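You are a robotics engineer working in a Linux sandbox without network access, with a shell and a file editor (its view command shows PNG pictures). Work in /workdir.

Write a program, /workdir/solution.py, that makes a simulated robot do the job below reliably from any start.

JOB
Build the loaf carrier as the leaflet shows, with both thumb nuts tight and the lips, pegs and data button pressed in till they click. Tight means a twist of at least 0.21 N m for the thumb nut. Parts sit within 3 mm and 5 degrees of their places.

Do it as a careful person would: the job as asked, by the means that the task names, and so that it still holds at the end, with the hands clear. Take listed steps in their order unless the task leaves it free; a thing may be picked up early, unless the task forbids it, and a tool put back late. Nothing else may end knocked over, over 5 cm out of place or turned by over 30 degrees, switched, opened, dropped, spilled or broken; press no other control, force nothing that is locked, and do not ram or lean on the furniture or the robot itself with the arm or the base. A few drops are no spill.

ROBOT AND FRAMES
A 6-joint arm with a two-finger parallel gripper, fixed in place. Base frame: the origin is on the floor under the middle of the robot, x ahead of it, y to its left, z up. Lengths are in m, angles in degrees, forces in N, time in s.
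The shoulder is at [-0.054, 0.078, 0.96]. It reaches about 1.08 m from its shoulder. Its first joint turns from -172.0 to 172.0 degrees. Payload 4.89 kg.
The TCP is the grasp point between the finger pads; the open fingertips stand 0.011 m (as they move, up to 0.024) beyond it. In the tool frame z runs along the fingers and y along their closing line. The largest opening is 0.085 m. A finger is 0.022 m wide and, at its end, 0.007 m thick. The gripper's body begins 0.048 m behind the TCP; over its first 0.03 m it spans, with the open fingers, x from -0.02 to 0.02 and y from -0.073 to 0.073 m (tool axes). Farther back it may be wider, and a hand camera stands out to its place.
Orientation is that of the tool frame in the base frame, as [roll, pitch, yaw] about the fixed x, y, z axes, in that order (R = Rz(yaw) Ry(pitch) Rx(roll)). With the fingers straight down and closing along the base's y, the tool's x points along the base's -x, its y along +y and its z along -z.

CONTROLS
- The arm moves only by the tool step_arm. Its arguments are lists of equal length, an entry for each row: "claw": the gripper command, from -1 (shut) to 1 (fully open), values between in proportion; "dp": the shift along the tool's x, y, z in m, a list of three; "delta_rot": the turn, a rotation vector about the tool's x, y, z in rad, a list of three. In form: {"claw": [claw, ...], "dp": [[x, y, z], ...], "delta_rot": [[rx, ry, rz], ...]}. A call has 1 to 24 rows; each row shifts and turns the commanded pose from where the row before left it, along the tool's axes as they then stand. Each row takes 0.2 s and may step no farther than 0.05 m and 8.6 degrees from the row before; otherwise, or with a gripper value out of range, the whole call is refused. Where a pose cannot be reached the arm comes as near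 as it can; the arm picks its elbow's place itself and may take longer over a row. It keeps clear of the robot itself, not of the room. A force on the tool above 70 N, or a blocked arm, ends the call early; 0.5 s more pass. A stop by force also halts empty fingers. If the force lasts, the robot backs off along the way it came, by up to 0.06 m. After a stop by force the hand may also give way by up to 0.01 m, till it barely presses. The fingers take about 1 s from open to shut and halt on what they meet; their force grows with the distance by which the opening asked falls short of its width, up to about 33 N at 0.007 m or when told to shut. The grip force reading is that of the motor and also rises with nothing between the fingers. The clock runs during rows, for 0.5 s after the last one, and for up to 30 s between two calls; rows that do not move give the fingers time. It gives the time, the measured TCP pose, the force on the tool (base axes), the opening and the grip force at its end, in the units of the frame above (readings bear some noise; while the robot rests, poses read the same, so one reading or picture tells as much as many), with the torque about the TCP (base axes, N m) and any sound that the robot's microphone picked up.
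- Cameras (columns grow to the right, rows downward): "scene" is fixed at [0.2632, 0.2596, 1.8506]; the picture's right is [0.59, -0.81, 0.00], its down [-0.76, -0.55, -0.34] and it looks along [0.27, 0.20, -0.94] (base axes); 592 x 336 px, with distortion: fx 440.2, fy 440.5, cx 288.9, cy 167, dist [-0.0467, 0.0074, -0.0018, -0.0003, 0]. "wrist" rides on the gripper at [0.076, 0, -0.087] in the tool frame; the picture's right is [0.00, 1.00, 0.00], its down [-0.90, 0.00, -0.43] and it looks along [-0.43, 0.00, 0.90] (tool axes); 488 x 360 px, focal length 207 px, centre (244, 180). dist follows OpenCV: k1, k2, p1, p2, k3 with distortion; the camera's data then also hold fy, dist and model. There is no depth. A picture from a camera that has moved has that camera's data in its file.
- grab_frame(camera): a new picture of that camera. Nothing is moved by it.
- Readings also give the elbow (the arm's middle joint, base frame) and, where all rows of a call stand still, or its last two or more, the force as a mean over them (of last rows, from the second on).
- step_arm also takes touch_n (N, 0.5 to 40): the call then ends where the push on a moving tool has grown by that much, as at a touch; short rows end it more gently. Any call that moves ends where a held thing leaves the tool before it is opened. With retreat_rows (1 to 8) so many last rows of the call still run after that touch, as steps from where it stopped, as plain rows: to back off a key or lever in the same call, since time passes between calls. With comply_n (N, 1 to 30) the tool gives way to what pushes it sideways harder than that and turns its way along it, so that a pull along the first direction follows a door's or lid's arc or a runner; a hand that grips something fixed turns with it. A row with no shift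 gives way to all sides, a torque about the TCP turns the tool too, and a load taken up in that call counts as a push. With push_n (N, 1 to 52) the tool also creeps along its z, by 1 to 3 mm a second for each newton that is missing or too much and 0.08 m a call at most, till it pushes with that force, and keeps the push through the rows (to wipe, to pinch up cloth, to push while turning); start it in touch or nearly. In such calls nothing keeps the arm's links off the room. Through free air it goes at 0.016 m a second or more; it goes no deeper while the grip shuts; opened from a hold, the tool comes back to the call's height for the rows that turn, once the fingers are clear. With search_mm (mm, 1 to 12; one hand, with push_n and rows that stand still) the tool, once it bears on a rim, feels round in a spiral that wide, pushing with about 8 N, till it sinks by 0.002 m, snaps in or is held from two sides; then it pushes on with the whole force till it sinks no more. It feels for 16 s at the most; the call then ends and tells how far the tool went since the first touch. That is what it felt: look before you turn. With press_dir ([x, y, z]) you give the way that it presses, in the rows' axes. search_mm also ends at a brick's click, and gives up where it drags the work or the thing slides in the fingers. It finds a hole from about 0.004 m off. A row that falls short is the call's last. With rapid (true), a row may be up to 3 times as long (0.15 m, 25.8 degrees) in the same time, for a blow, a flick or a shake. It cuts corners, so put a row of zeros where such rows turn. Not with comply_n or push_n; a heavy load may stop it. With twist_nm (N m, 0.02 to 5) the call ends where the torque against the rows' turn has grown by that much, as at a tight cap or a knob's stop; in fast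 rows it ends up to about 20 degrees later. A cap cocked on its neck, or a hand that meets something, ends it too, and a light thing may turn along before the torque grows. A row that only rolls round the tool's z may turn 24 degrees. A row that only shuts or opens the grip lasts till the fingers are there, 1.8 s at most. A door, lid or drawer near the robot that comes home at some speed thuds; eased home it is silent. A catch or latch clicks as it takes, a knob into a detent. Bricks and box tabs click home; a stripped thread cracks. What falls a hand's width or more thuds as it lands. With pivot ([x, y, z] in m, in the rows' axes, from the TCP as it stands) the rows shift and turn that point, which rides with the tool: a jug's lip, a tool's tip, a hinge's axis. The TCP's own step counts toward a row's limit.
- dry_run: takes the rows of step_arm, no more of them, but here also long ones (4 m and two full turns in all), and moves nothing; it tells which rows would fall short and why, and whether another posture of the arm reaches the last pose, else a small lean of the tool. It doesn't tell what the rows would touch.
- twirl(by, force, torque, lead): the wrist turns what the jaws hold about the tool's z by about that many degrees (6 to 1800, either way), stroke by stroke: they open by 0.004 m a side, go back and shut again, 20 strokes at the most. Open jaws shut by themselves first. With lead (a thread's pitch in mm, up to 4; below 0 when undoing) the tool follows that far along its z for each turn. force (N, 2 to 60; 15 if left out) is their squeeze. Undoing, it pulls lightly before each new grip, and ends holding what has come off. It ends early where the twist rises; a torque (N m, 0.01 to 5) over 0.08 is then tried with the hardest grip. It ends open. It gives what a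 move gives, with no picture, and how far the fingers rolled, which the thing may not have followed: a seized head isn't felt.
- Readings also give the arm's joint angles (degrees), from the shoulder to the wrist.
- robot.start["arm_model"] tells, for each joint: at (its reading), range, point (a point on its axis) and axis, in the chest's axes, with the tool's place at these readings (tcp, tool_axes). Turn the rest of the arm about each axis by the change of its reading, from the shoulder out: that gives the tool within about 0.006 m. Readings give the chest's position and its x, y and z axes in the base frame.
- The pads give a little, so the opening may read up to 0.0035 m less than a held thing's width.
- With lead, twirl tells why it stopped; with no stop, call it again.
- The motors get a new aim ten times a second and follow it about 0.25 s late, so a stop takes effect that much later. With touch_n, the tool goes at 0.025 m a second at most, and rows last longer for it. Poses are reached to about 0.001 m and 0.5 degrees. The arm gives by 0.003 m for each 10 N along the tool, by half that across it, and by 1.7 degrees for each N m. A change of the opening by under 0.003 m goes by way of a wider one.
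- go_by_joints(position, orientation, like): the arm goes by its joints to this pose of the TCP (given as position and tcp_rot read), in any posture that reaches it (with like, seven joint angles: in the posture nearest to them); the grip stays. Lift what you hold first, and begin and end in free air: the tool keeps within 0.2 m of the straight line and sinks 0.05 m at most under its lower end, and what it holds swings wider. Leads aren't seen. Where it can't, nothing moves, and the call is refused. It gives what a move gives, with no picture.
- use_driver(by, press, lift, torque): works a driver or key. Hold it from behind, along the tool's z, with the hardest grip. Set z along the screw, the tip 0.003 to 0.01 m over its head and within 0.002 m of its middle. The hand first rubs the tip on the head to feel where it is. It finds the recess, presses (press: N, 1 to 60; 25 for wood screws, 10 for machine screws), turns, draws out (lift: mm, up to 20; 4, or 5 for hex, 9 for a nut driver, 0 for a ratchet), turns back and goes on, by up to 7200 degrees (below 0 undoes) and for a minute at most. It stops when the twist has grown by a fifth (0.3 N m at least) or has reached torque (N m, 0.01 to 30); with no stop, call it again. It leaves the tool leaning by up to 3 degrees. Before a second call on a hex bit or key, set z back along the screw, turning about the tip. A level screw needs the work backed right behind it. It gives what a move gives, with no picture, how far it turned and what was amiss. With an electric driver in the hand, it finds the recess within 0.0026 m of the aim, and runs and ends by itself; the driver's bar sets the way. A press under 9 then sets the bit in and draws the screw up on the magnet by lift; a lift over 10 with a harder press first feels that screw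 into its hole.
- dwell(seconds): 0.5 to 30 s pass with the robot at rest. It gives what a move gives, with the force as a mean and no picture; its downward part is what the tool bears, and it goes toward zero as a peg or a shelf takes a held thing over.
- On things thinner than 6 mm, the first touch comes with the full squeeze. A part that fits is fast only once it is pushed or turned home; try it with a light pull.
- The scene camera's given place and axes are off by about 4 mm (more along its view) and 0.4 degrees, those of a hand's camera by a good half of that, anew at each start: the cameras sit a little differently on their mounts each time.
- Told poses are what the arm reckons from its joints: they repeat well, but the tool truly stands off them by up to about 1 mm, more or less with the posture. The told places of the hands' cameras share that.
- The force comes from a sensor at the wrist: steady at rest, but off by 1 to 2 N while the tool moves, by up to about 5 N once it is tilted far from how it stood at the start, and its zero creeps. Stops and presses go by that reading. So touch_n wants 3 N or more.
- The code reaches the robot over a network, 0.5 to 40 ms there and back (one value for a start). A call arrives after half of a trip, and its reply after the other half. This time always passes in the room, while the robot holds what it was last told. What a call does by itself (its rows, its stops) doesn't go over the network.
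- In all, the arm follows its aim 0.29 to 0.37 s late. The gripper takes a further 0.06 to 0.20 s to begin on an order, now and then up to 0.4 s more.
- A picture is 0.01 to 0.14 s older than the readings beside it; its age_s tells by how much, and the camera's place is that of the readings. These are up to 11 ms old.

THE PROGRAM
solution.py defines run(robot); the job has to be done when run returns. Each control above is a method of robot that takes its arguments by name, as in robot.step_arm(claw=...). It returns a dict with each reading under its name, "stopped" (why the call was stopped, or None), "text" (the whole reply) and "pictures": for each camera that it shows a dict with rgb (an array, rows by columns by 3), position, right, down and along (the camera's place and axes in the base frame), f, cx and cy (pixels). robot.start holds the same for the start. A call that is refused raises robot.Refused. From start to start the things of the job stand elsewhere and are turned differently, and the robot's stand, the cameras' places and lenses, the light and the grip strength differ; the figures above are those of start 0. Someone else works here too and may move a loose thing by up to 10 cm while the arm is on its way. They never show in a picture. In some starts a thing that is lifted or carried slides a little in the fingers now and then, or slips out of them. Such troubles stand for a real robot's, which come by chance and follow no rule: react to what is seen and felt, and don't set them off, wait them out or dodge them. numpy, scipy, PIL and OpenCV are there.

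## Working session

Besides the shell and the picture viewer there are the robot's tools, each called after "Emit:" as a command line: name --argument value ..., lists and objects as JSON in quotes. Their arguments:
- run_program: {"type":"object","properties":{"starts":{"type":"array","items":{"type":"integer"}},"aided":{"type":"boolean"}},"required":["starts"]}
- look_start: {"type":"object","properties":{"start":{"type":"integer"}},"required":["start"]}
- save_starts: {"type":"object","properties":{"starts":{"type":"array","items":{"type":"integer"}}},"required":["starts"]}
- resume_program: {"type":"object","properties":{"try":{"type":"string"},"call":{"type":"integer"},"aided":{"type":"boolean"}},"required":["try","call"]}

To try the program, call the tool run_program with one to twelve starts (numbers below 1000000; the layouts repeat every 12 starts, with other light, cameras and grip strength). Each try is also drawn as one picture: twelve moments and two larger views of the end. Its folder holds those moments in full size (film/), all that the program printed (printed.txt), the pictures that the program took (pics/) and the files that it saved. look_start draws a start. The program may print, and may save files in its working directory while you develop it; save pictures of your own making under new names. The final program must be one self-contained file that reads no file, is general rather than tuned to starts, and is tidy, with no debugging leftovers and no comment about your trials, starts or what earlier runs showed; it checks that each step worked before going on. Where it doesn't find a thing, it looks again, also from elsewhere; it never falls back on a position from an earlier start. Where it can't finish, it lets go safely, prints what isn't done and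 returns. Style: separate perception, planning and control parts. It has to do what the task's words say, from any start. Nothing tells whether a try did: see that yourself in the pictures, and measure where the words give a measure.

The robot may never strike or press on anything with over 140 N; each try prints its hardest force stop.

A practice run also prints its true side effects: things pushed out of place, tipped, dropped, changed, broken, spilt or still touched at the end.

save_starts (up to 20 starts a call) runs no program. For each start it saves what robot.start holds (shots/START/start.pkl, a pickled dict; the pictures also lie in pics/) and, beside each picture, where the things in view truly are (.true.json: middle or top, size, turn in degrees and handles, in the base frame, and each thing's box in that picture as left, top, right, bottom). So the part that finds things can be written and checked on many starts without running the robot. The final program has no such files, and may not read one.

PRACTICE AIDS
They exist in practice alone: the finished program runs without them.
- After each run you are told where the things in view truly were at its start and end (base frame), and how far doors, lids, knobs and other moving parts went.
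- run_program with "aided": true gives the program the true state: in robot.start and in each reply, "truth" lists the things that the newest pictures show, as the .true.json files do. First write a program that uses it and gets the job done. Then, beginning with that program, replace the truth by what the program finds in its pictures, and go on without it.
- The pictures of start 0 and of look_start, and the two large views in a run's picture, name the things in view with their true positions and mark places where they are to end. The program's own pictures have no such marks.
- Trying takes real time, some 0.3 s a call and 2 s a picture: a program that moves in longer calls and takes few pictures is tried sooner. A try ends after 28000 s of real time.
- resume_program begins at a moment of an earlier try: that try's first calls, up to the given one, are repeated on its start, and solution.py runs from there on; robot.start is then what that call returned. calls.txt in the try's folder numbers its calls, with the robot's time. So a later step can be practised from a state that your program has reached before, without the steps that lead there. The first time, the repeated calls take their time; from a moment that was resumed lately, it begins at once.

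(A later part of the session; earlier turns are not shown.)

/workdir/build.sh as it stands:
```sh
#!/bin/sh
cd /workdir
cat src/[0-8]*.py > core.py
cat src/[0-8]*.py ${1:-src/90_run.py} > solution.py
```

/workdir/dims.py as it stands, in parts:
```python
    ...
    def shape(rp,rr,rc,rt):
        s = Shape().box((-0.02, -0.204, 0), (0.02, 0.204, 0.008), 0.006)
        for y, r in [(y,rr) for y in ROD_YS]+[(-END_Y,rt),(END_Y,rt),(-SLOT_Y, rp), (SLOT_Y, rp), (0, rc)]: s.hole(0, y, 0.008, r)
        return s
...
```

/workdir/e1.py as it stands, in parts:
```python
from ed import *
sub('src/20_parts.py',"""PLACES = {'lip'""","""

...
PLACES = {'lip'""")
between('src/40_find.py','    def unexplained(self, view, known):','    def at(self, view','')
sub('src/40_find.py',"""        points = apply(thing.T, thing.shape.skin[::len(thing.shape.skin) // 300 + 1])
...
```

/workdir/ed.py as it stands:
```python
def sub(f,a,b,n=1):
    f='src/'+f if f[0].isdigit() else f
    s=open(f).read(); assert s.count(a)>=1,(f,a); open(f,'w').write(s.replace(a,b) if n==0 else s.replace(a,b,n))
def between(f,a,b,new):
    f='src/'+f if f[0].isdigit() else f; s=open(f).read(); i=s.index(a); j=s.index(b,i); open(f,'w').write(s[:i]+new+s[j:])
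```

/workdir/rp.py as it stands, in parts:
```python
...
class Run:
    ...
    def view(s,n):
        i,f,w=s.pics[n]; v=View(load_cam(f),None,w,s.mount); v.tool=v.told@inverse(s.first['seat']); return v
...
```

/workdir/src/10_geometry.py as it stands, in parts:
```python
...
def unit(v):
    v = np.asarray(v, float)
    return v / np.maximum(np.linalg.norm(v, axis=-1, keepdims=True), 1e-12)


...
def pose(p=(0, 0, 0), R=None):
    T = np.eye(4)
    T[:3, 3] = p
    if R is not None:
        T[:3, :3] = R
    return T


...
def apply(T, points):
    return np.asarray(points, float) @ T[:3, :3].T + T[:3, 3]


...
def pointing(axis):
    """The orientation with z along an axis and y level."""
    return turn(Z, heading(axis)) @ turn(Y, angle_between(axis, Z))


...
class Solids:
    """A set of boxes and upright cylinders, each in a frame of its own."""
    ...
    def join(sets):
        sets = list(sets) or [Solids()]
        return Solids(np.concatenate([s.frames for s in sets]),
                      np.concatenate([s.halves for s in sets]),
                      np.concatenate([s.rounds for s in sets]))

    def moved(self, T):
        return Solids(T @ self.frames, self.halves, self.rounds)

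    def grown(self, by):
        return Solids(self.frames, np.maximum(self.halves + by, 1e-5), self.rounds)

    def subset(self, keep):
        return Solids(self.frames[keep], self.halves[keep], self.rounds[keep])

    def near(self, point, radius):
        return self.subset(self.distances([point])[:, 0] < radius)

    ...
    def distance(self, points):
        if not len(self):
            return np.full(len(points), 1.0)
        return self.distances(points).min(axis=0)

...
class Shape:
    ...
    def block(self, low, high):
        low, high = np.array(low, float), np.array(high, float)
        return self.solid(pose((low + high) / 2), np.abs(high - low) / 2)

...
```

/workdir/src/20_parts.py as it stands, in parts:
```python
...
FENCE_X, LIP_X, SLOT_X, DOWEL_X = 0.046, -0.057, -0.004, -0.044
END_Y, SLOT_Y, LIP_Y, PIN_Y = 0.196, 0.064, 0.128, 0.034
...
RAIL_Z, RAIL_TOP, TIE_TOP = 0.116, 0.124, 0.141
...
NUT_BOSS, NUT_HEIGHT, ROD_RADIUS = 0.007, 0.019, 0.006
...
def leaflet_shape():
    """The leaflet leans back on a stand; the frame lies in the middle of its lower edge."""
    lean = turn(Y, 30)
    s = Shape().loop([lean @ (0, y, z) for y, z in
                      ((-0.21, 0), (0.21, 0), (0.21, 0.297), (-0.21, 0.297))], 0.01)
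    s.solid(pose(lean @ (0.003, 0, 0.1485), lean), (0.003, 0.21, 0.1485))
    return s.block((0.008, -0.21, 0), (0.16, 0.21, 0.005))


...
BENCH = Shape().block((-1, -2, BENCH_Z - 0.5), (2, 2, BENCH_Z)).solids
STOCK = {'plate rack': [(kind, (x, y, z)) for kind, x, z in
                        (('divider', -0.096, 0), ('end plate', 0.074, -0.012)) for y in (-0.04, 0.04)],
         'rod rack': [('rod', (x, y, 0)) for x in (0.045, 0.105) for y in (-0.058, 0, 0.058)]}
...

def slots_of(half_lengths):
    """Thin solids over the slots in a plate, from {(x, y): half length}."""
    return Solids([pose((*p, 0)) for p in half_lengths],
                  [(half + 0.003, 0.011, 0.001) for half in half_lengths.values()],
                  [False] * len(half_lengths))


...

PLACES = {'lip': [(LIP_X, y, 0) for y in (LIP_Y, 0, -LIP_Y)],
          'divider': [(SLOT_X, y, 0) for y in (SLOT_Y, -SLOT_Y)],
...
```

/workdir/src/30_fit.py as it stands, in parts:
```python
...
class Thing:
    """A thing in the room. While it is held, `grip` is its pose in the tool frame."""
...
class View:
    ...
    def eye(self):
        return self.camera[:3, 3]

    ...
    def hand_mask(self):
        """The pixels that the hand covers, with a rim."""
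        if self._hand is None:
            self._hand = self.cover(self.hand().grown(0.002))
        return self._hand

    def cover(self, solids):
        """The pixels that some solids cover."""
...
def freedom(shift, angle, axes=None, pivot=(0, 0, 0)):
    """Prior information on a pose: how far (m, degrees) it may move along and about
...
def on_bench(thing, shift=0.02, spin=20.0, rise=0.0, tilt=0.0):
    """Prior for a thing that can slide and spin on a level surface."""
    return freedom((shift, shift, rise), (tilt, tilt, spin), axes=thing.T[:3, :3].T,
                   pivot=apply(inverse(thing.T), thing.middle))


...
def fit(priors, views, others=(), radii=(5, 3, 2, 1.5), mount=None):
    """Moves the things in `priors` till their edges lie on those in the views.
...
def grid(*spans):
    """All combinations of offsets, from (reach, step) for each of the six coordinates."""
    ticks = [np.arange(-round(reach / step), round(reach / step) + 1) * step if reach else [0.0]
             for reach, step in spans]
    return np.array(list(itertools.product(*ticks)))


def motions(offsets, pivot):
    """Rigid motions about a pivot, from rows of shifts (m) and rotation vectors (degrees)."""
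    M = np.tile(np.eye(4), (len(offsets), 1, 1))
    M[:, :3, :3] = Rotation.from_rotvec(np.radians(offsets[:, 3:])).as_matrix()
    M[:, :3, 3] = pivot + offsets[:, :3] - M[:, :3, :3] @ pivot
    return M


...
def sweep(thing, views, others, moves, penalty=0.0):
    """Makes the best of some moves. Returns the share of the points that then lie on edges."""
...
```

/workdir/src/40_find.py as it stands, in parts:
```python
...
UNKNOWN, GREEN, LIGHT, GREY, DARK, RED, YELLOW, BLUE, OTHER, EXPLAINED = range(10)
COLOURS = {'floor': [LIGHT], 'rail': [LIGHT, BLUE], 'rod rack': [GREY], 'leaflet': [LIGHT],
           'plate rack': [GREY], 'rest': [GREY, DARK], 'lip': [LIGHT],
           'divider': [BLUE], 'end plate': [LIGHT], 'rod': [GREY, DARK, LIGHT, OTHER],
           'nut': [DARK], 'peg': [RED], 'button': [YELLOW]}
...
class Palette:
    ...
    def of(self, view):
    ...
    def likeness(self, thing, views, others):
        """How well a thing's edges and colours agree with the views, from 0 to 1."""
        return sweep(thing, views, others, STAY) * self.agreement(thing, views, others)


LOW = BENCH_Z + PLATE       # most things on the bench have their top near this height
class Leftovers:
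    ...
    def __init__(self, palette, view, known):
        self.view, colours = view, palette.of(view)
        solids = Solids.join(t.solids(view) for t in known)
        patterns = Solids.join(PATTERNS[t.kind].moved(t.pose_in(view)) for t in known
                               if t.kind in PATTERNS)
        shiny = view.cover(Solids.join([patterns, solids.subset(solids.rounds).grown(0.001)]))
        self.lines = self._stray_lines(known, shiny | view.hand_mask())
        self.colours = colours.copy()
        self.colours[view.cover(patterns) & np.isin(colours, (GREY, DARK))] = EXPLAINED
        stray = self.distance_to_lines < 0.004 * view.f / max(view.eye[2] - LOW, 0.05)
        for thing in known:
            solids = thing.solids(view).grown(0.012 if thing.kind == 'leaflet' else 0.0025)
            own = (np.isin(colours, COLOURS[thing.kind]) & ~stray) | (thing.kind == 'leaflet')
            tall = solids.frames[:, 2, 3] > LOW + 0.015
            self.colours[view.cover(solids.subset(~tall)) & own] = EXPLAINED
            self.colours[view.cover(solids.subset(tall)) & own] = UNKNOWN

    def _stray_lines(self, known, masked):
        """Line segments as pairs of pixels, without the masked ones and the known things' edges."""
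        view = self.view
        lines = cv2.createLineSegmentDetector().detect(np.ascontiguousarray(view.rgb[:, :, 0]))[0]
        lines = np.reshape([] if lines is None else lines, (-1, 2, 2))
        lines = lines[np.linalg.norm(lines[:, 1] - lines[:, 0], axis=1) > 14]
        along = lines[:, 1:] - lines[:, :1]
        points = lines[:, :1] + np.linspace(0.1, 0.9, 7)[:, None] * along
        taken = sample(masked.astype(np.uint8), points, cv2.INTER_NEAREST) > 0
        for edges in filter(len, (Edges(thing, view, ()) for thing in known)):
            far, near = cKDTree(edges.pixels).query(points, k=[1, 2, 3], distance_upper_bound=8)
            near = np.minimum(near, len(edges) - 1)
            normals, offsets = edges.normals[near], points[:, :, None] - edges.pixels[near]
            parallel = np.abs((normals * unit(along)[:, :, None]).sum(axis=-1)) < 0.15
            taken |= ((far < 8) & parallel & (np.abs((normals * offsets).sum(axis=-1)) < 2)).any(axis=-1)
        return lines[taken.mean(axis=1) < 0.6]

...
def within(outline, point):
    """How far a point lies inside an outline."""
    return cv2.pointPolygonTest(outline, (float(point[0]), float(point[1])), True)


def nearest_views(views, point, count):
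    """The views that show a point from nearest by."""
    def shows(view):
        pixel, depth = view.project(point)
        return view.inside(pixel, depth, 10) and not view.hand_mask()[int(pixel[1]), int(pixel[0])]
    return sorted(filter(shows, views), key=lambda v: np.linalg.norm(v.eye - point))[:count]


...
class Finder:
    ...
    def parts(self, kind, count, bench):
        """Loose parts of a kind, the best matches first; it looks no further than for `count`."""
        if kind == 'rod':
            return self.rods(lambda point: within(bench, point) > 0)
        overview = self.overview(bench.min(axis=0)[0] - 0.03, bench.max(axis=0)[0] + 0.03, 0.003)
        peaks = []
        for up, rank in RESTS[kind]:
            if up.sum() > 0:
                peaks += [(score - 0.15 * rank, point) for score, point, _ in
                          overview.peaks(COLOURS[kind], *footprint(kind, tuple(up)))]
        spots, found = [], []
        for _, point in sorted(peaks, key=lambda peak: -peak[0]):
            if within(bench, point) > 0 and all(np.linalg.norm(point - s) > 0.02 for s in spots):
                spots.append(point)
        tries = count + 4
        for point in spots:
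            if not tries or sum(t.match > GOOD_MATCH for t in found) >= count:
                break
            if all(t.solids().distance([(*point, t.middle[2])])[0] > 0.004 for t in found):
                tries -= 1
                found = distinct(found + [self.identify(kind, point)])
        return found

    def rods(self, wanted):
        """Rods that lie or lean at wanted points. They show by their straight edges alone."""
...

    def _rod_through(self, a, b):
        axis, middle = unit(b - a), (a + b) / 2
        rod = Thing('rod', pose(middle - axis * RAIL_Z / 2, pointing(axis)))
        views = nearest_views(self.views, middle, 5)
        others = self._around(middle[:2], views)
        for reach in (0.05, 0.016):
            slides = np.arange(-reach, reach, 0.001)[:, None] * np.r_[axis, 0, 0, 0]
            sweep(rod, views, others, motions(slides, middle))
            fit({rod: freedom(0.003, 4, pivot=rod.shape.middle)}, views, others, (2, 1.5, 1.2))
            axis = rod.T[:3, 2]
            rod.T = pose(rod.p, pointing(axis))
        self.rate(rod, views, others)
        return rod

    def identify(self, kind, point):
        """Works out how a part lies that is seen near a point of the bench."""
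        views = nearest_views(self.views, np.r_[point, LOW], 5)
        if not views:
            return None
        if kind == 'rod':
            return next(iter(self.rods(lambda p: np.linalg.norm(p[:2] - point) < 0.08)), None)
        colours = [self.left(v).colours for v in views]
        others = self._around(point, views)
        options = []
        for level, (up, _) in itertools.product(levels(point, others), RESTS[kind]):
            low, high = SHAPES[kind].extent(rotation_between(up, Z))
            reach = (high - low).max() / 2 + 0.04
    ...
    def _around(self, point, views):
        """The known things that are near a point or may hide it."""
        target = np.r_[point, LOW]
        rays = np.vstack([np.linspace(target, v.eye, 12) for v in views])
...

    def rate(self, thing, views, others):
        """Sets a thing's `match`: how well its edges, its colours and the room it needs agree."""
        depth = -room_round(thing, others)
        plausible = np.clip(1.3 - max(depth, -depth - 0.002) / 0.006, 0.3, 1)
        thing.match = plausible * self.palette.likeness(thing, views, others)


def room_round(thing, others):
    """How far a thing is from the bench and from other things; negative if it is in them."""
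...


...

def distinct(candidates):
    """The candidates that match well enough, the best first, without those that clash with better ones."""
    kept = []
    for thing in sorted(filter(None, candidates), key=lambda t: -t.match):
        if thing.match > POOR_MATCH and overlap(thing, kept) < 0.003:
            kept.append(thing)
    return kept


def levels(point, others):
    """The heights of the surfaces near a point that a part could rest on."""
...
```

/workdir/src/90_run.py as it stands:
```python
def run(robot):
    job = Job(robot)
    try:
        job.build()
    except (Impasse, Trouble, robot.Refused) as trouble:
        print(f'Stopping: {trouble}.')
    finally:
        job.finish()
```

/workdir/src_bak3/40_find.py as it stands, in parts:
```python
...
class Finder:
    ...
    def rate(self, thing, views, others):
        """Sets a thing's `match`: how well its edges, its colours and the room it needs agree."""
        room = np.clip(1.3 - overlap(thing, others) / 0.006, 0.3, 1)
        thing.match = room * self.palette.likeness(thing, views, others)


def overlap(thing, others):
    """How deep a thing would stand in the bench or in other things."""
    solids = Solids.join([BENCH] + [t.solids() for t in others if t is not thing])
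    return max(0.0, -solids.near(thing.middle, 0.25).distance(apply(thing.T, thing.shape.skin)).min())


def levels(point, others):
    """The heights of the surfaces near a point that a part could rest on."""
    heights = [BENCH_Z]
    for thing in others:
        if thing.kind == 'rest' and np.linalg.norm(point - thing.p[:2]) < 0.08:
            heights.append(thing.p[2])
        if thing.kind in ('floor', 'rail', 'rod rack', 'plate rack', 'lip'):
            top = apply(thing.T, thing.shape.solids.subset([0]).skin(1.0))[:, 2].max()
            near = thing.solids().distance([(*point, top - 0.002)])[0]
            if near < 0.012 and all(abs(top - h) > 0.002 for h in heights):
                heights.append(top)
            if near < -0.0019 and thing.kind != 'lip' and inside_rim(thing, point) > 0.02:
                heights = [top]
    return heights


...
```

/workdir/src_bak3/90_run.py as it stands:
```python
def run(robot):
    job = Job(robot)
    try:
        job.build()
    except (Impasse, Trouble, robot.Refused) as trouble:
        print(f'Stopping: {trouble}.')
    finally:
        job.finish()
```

View /workdir/v/a.png

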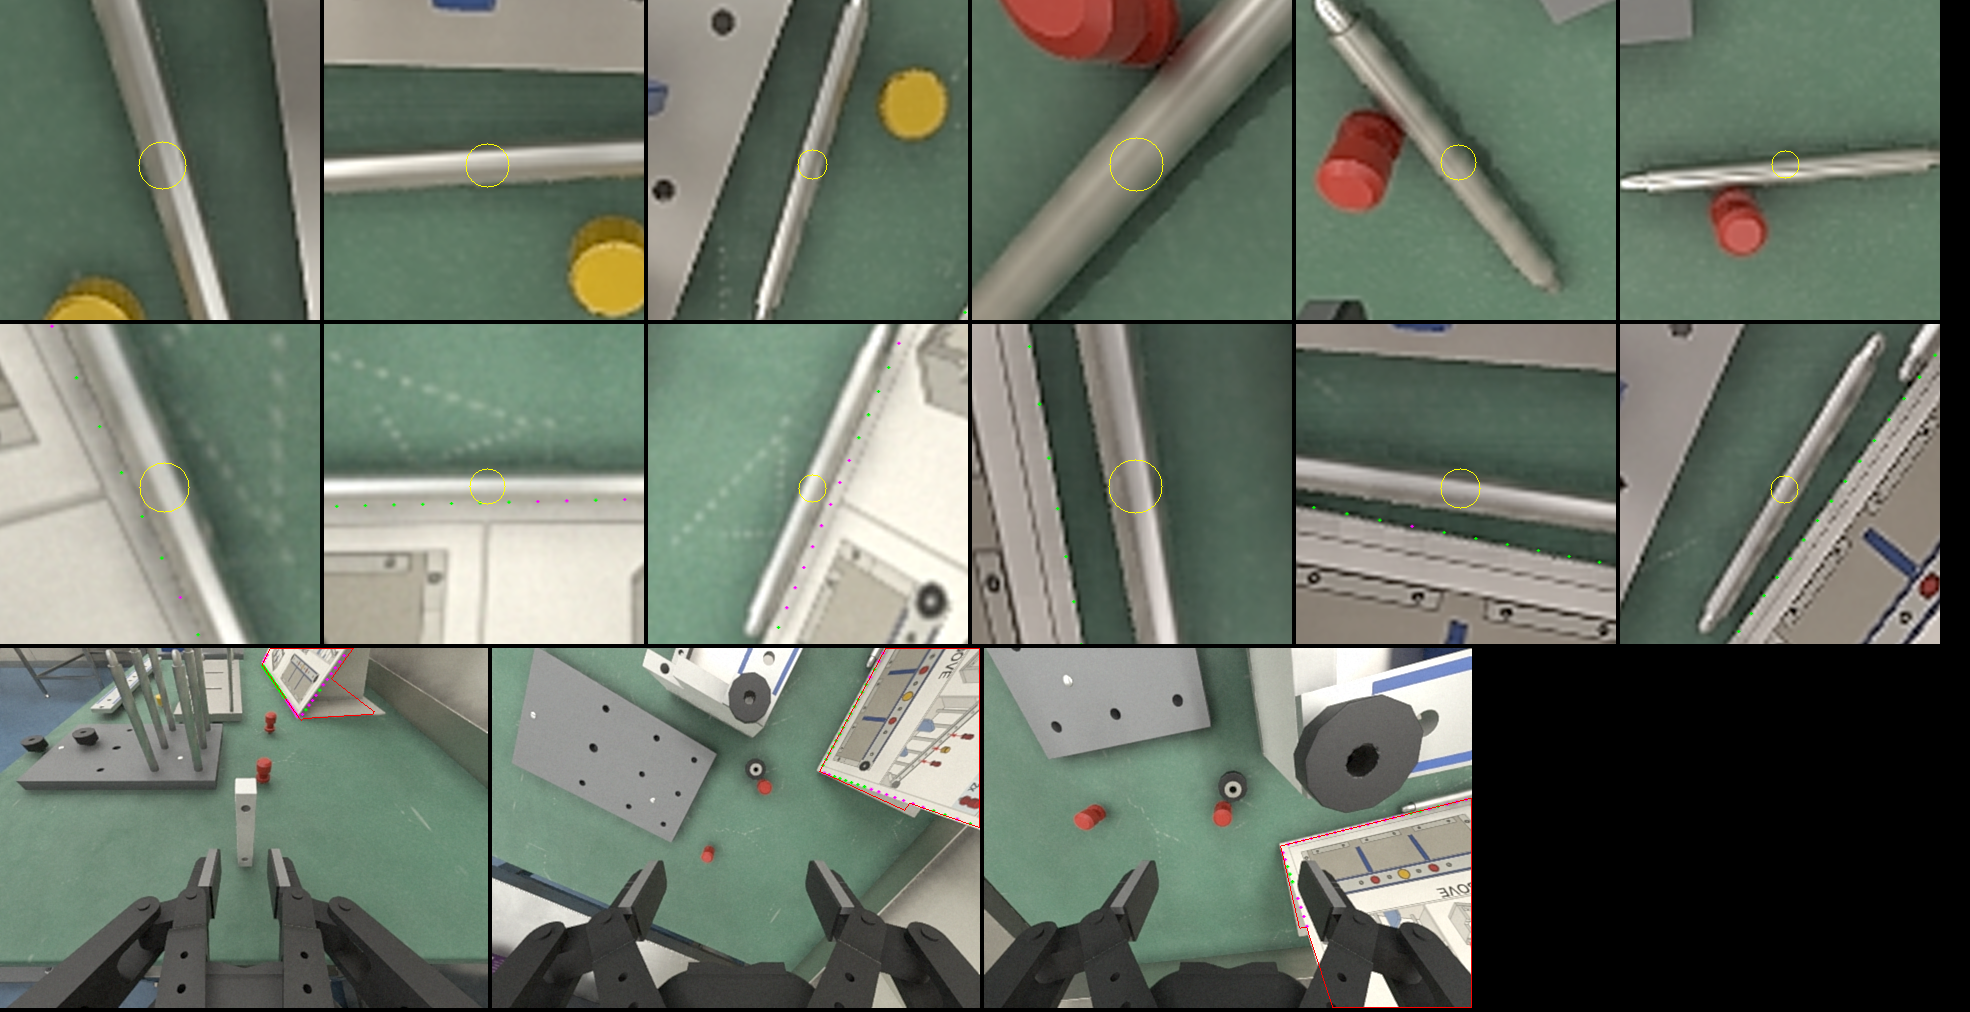

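```bash
cd /workdir && cat > e2.py <<'E'
from ed import *
between('20_parts.py','\ndef slots_of(','PLACES = {','''
def mouths(slots):
    """Thin solids over the slots that some parts stand in."""
    halves = [(0.028 if kind == 'divider' else 0.069, 0.011, 0.001) for kind, _ in slots]
    return Solids([pose((x, y, 0)) for _, (x, y, _) in slots], halves, [False] * len(slots))


SLOT_MOUTHS = {'floor': mouths([('divider', (SLOT_X, y, 0)) for y in (SLOT_Y, -SLOT_Y)]),
               'plate rack': mouths(STOCK['plate rack'])}

''')
sub('20_parts.py',"s.block((0.008, -0.21, 0), (0.16, 0.21, 0.005))","s.block((0.008, -0.216, 0), (0.19, 0.216, 0.005))")
sub('20_parts.py',"(0.003, 0.21, 0.1485))","(0.003, 0.214, 0.1485))")
between('40_find.py',"        self.view, colours = view, palette.of(view)","    def _stray_lines",'''        self.view, colours = view, palette.of(view)
        solids = [t.solids(view) for t in known]
        slots = view.cover(Solids.join(SLOT_MOUTHS[t.kind].moved(t.T) for t in known
                                       if t.kind in SLOT_MOUTHS))
        streaked = Solids.join(s.subset(s.rounds | (t.kind in ('leaflet', 'rail', 'rest')))
                               for t, s in zip(known, solids))
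        self.lines = self._stray_lines(known, slots | view.cover(streaked.grown(0.001)) | view.hand_mask())
        self.colours = np.where(slots & (colours == DARK), EXPLAINED, colours)
        stray = self.distance_to_lines < 0.004 * view.f / max(view.eye[2] - LOW, 0.05)
        for thing, own in zip(known, solids):
            alike = (np.isin(colours, COLOURS[thing.kind]) & ~stray) | (thing.kind == 'leaflet')
            own = own.grown(0.004 if thing.kind == 'leaflet' else 0.0025)
            tall = own.frames[:, 2, 3] > LOW + 0.015
            self.colours[view.cover(own.subset(~tall)) & alike] = EXPLAINED
            self.colours[view.cover(own.subset(tall)) & alike] = UNKNOWN

''')
between('40_find.py',"    def _rod_through(self, a, b):","    def identify(",'''    def _rod_through(self, a, b):
        """The rod that a piece belongs to: lying on a level near by, or sloping as the piece does."""
        middle, level_axis = (a + b) / 2, unit((b - a) * (1, 1, 0))
        views = nearest_views(self.views, middle, 5)
        others = self._around(middle[:2], views)
        starts = [(middle, unit(b - a), False)]
        starts += [((*middle[:2], level + ROD_RADIUS), level_axis, True) for level in
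                   levels(middle[:2], others) if abs(level + ROD_RADIUS - middle[2]) < 0.016]
        options = []
        for centre, axis, lies in starts:
            rod = Thing('rod', pose(centre - axis * RAIL_Z / 2, pointing(axis)))
            for reach in (0.05, 0.016):
                if lies:
                    offsets = grid((0.007, 0.0007), *[(0, 1)] * 4, (6, 0.75))
                    offsets[:, :3] = offsets[:, :1] * np.cross(Z, axis)
                    sweep(rod, views, others, motions(offsets, rod.middle))
                slides = np.arange(-reach, reach, 0.001)[:, None] * np.r_[rod.T[:3, 2], 0, 0, 0]
                sweep(rod, views, others, motions(slides, middle))
                prior = on_bench(rod, 0.003, 4) if lies else freedom(0.003, 4, pivot=rod.shape.middle)
                fit({rod: prior}, views, others, (2, 1.5, 1.2))
                rod.T = pose(rod.p, pointing(rod.T[:3, 2]))
            self.rate(rod, views, others)
            options.append((rod.match + 0.08 * lies, rod))
        return max(options, key=lambda option: option[0])[1]

''')
sub('40_find.py',"return self.rods(lambda point: within(bench, point) > 0)","return self.rods(lambda point: within(bench, point) > 0.012)")
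between('40_find.py',"        depth = -room_round(thing, others)","def distinct(",'''        room = np.clip(1.3 - overlap(thing, others) / 0.006, 0.3, 1)
        balance = 1.0 if is_borne(thing, others) else 0.7
        thing.match = room * balance * self.palette.likeness(thing, views, others)


def gaps_round(thing, others):
    """The points of a thing's skin, and how far each is from the bench and from other things."""
    solids = Solids.join([BENCH] + [t.solids() for t in others if t is not thing])
    skin = apply(thing.T, thing.shape.skin)
    return skin, solids.near(thing.middle, 0.25).distance(skin)


def overlap(thing, others):
    """How deep a thing would stand in the bench or in other things."""
    return max(0.0, -gaps_round(thing, others)[1].min())


def is_borne(thing, others):
    """Tells whether a thing touches others all round below its middle, so that it would stay."""
    skin, gaps = gaps_round(thing, others)
    touching = skin[gaps < 0.004, :2].astype(np.float32)
    return len(touching) > 0 and within(cv2.convexHull(touching), thing.middle) > -0.008


''')
E
python3 e2.py && ./build.sh devrun.py && python3 t33.py all 022_start12 022_start15 022_start19 022_start23 2>&1 | cut -c1-190
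```

```text
12 47 lip 1.1s [521. 303. 748.] t0 m0.91    WAS lip [521.2 302.8 740. ] [ -0. 0. -15.2] m0.91
12 131 divider 4.0s [523. 629. 753.] t86 m0.76    WAS divider [512.7 658.6 750.4] [ 85.9 -10.8 20.6] m0.77 (2.2s)
12 503 rod 4.1s [690. 521. 763.] t90 m0.61 | [ 613. 1007.  760.] t75 m0.51    WAS rod [719.4 802.9 761.8] [ -0.1 -90. 0. ] m0.62 (1.9s)
12 525 rod 4.6s [711. 543. 763.] t71 m0.65 | [682. 520. 763.] t90 m0.52    WAS rod [719.3 723.3 761.5] [ -0.2 -90. 0. ] m0.49 (3.3s)
15 48 lip 4.9s [704. 187. 808.] t91 m0.35    WAS lip [699.3 147.9 764.3] [-150.4 -88.6 129.1] m0.61 (2.1s)
15 202 divider 1.2s [588. 423. 744.] t90 m0.79    WAS divider [611.4 444. 743.5] [ 90. -0. -48.5] m0.79
15 310 rod 3.2s [887. 338. 746.] t90 m0.44    WAS rod [771.7 752.2 761.6] [ -0.2 -90. 0. ] m0.82
15 332 rod 0.5s [ 702. -251.  746.] t90 m0.35    WAS rod [ 960.4 -249.9 745.7] [ 0.3 -90. 0. ] m0.60
15 692 nut 2.2s [747. 143. 755.] t64 m0.58    WAS nut [742.3 150.4 751.9] [ 0. 65.3 -60.9] m0.57 (2.1s)
15 733 nut 2.8s [763. 144. 754.] t65 m0.59 | [ 743. -241.  756.] t23 m0.35    WAS 
15 759 nut 2.8s [811. 122. 749.] t180 m0.76 | [960. 989. 754.] t24 m0.50 | [1008. -243.  754.] t154 m0.40 | [ 946. -243.  757.] t28 m0.34 | [1059. -249.  749.] t0 m0.32    WAS nut [811. 122.
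19 47 lip 1.0s [ 523. -114.  748.] t0 m0.91    WAS lip [ 523.5 -114.2 740. ] [ 0. -0. -46.5] m0.91
19 112 divider 1.1s [532. 495. 744.] t90 m0.77    WAS divider [538.7 525.3 744. ] [ 90. -0. -12.7] m0.76
19 181 divider 1.1s [528. 503. 744.] t90 m0.80    WAS 
19 196 divider 1.0s [529. 504. 744.] t90 m0.79    WAS 
19 377 rod 2.9s [743. 307. 746.] t90 m0.53    WAS rod [718.8 751.8 761.8] [ -0. -90. 0.] m0.79 (1.6s)
19 399 rod 3.0s [743. 307. 746.] t90 m0.57 | [950.  81. 746.] t90 m0.57    WAS rod [752.3 249.6 745.4] [-83.6 -90. 0. ] m0.59 (2.7s)
19 487 button 0.6s [810. 287. 752.] t90 m0.75    WAS button [809.7 286.7 756. ] [-180. -0. 180.] m0.66
19 503 rod 1.3s [ 735. -112.  746.] t90 m0.63    WAS rod [955.1 29. 745.5] [-85.1 -90. 0. ] m0.54
23 136 lip 1.8s [465. 476. 748.] t0 m0.91    WAS lip [464.9 475.9 740.2] [-0. 0. -3.9] m0.91
23 190 nut 2.7s [509. 232. 755.] t55 m0.66 | [1025. 1029.  750.] t0 m0.30    WAS nut [516.3 231.4 749.3] [ 0. 55.4 173.9] m0.65 (2.0s)
23 235 divider 2.1s [458. 650. 745.] t90 m0.36    WAS divider [469. 615.6 753. ] [ 89.7 -15. -156.7] m0.74
23 354 rod 2.9s [777. 422. 746.] t90 m0.66    WAS rod [689.8 722.4 761.8] [ 0. -90. 0.] m0.56
23 376 rod 3.3s [777. 422. 746.] t90 m0.69 | [744. 296. 746.] t90 m0.55    WAS rod [667. 681.8 761.7] [ 0.1 -90. 0. ] m0.52
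23 781 button 0.5s [489. -53. 751.] t0 m0.67    WAS button [489.4 -53.2 747. ] [-0. 0. 0.] m0.67
```

```bash
cd /workdir; ls; wc -l src/*; cat build.sh; cat ed.py
```

```text
ba.py
build.sh
build0.sh
core.py
dev.py
devrun.py
dims.py
ds.py
dv.py
e1.py
e2.py
e3.py
e4.py
e5.py
e6.py
ed.py
exp.py
fake.py
kin.py
lab.py
labbuild.sh
lg.sh
lib0.py
log.txt
m9.npy
mosaic.py
oracle.txt
pfit.py
pics
rect.py
rp.py
runs
seg.sh
shots
small.py
solution.py
src
src_bak1
src_bak2
src_bak3
start0
t1.py
t10.py
t11.py
t12.py
t13.py
t14.py
t15.py
t16.py
t17.py
t18.py
t19.py
t2.py
t20.py
t21.py
t22.py
t23.py
t24.py
t25.py
t26.py
t27.py
t28.py
t29.py
t3.py
t30.py
t31.py
t32.py
t33.py
t34.py
t4.py
t5.py
t6.py
t7.py
t8.py
t9.py
v
x1.py
x2.py
x3.py
x9.npy
    13 src/00_head.py
   272 src/10_geometry.py
   250 src/20_parts.py
   321 src/30_fit.py
   479 src/40_find.py
   284 src/45_scene.py
   211 src/50_reach.py
   250 src/60_grasps.py
   196 src/65_strategy.py
   116 src/70_arm.py
   402 src/75_hand.py
   237 src/80_job.py
     8 src/90_run.py
  3039 total
#!/bin/sh
cd /workdir
cat src/[0-8]*.py > core.py
cat src/[0-8]*.py ${1:-src/90_run.py} > solution.py
def sub(f,a,b,n=1):
    f='src/'+f if f[0].isdigit() else f
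    s=open(f).read(); assert s.count(a)>=1,(f,a); open(f,'w').write(s.replace(a,b) if n==0 else s.replace(a,b,n))
def between(f,a,b,new):
    f='src/'+f if f[0].isdigit() else f; s=open(f).read(); i=s.index(a); j=s.index(b,i); open(f,'w').write(s[:i]+new+s[j:])
```

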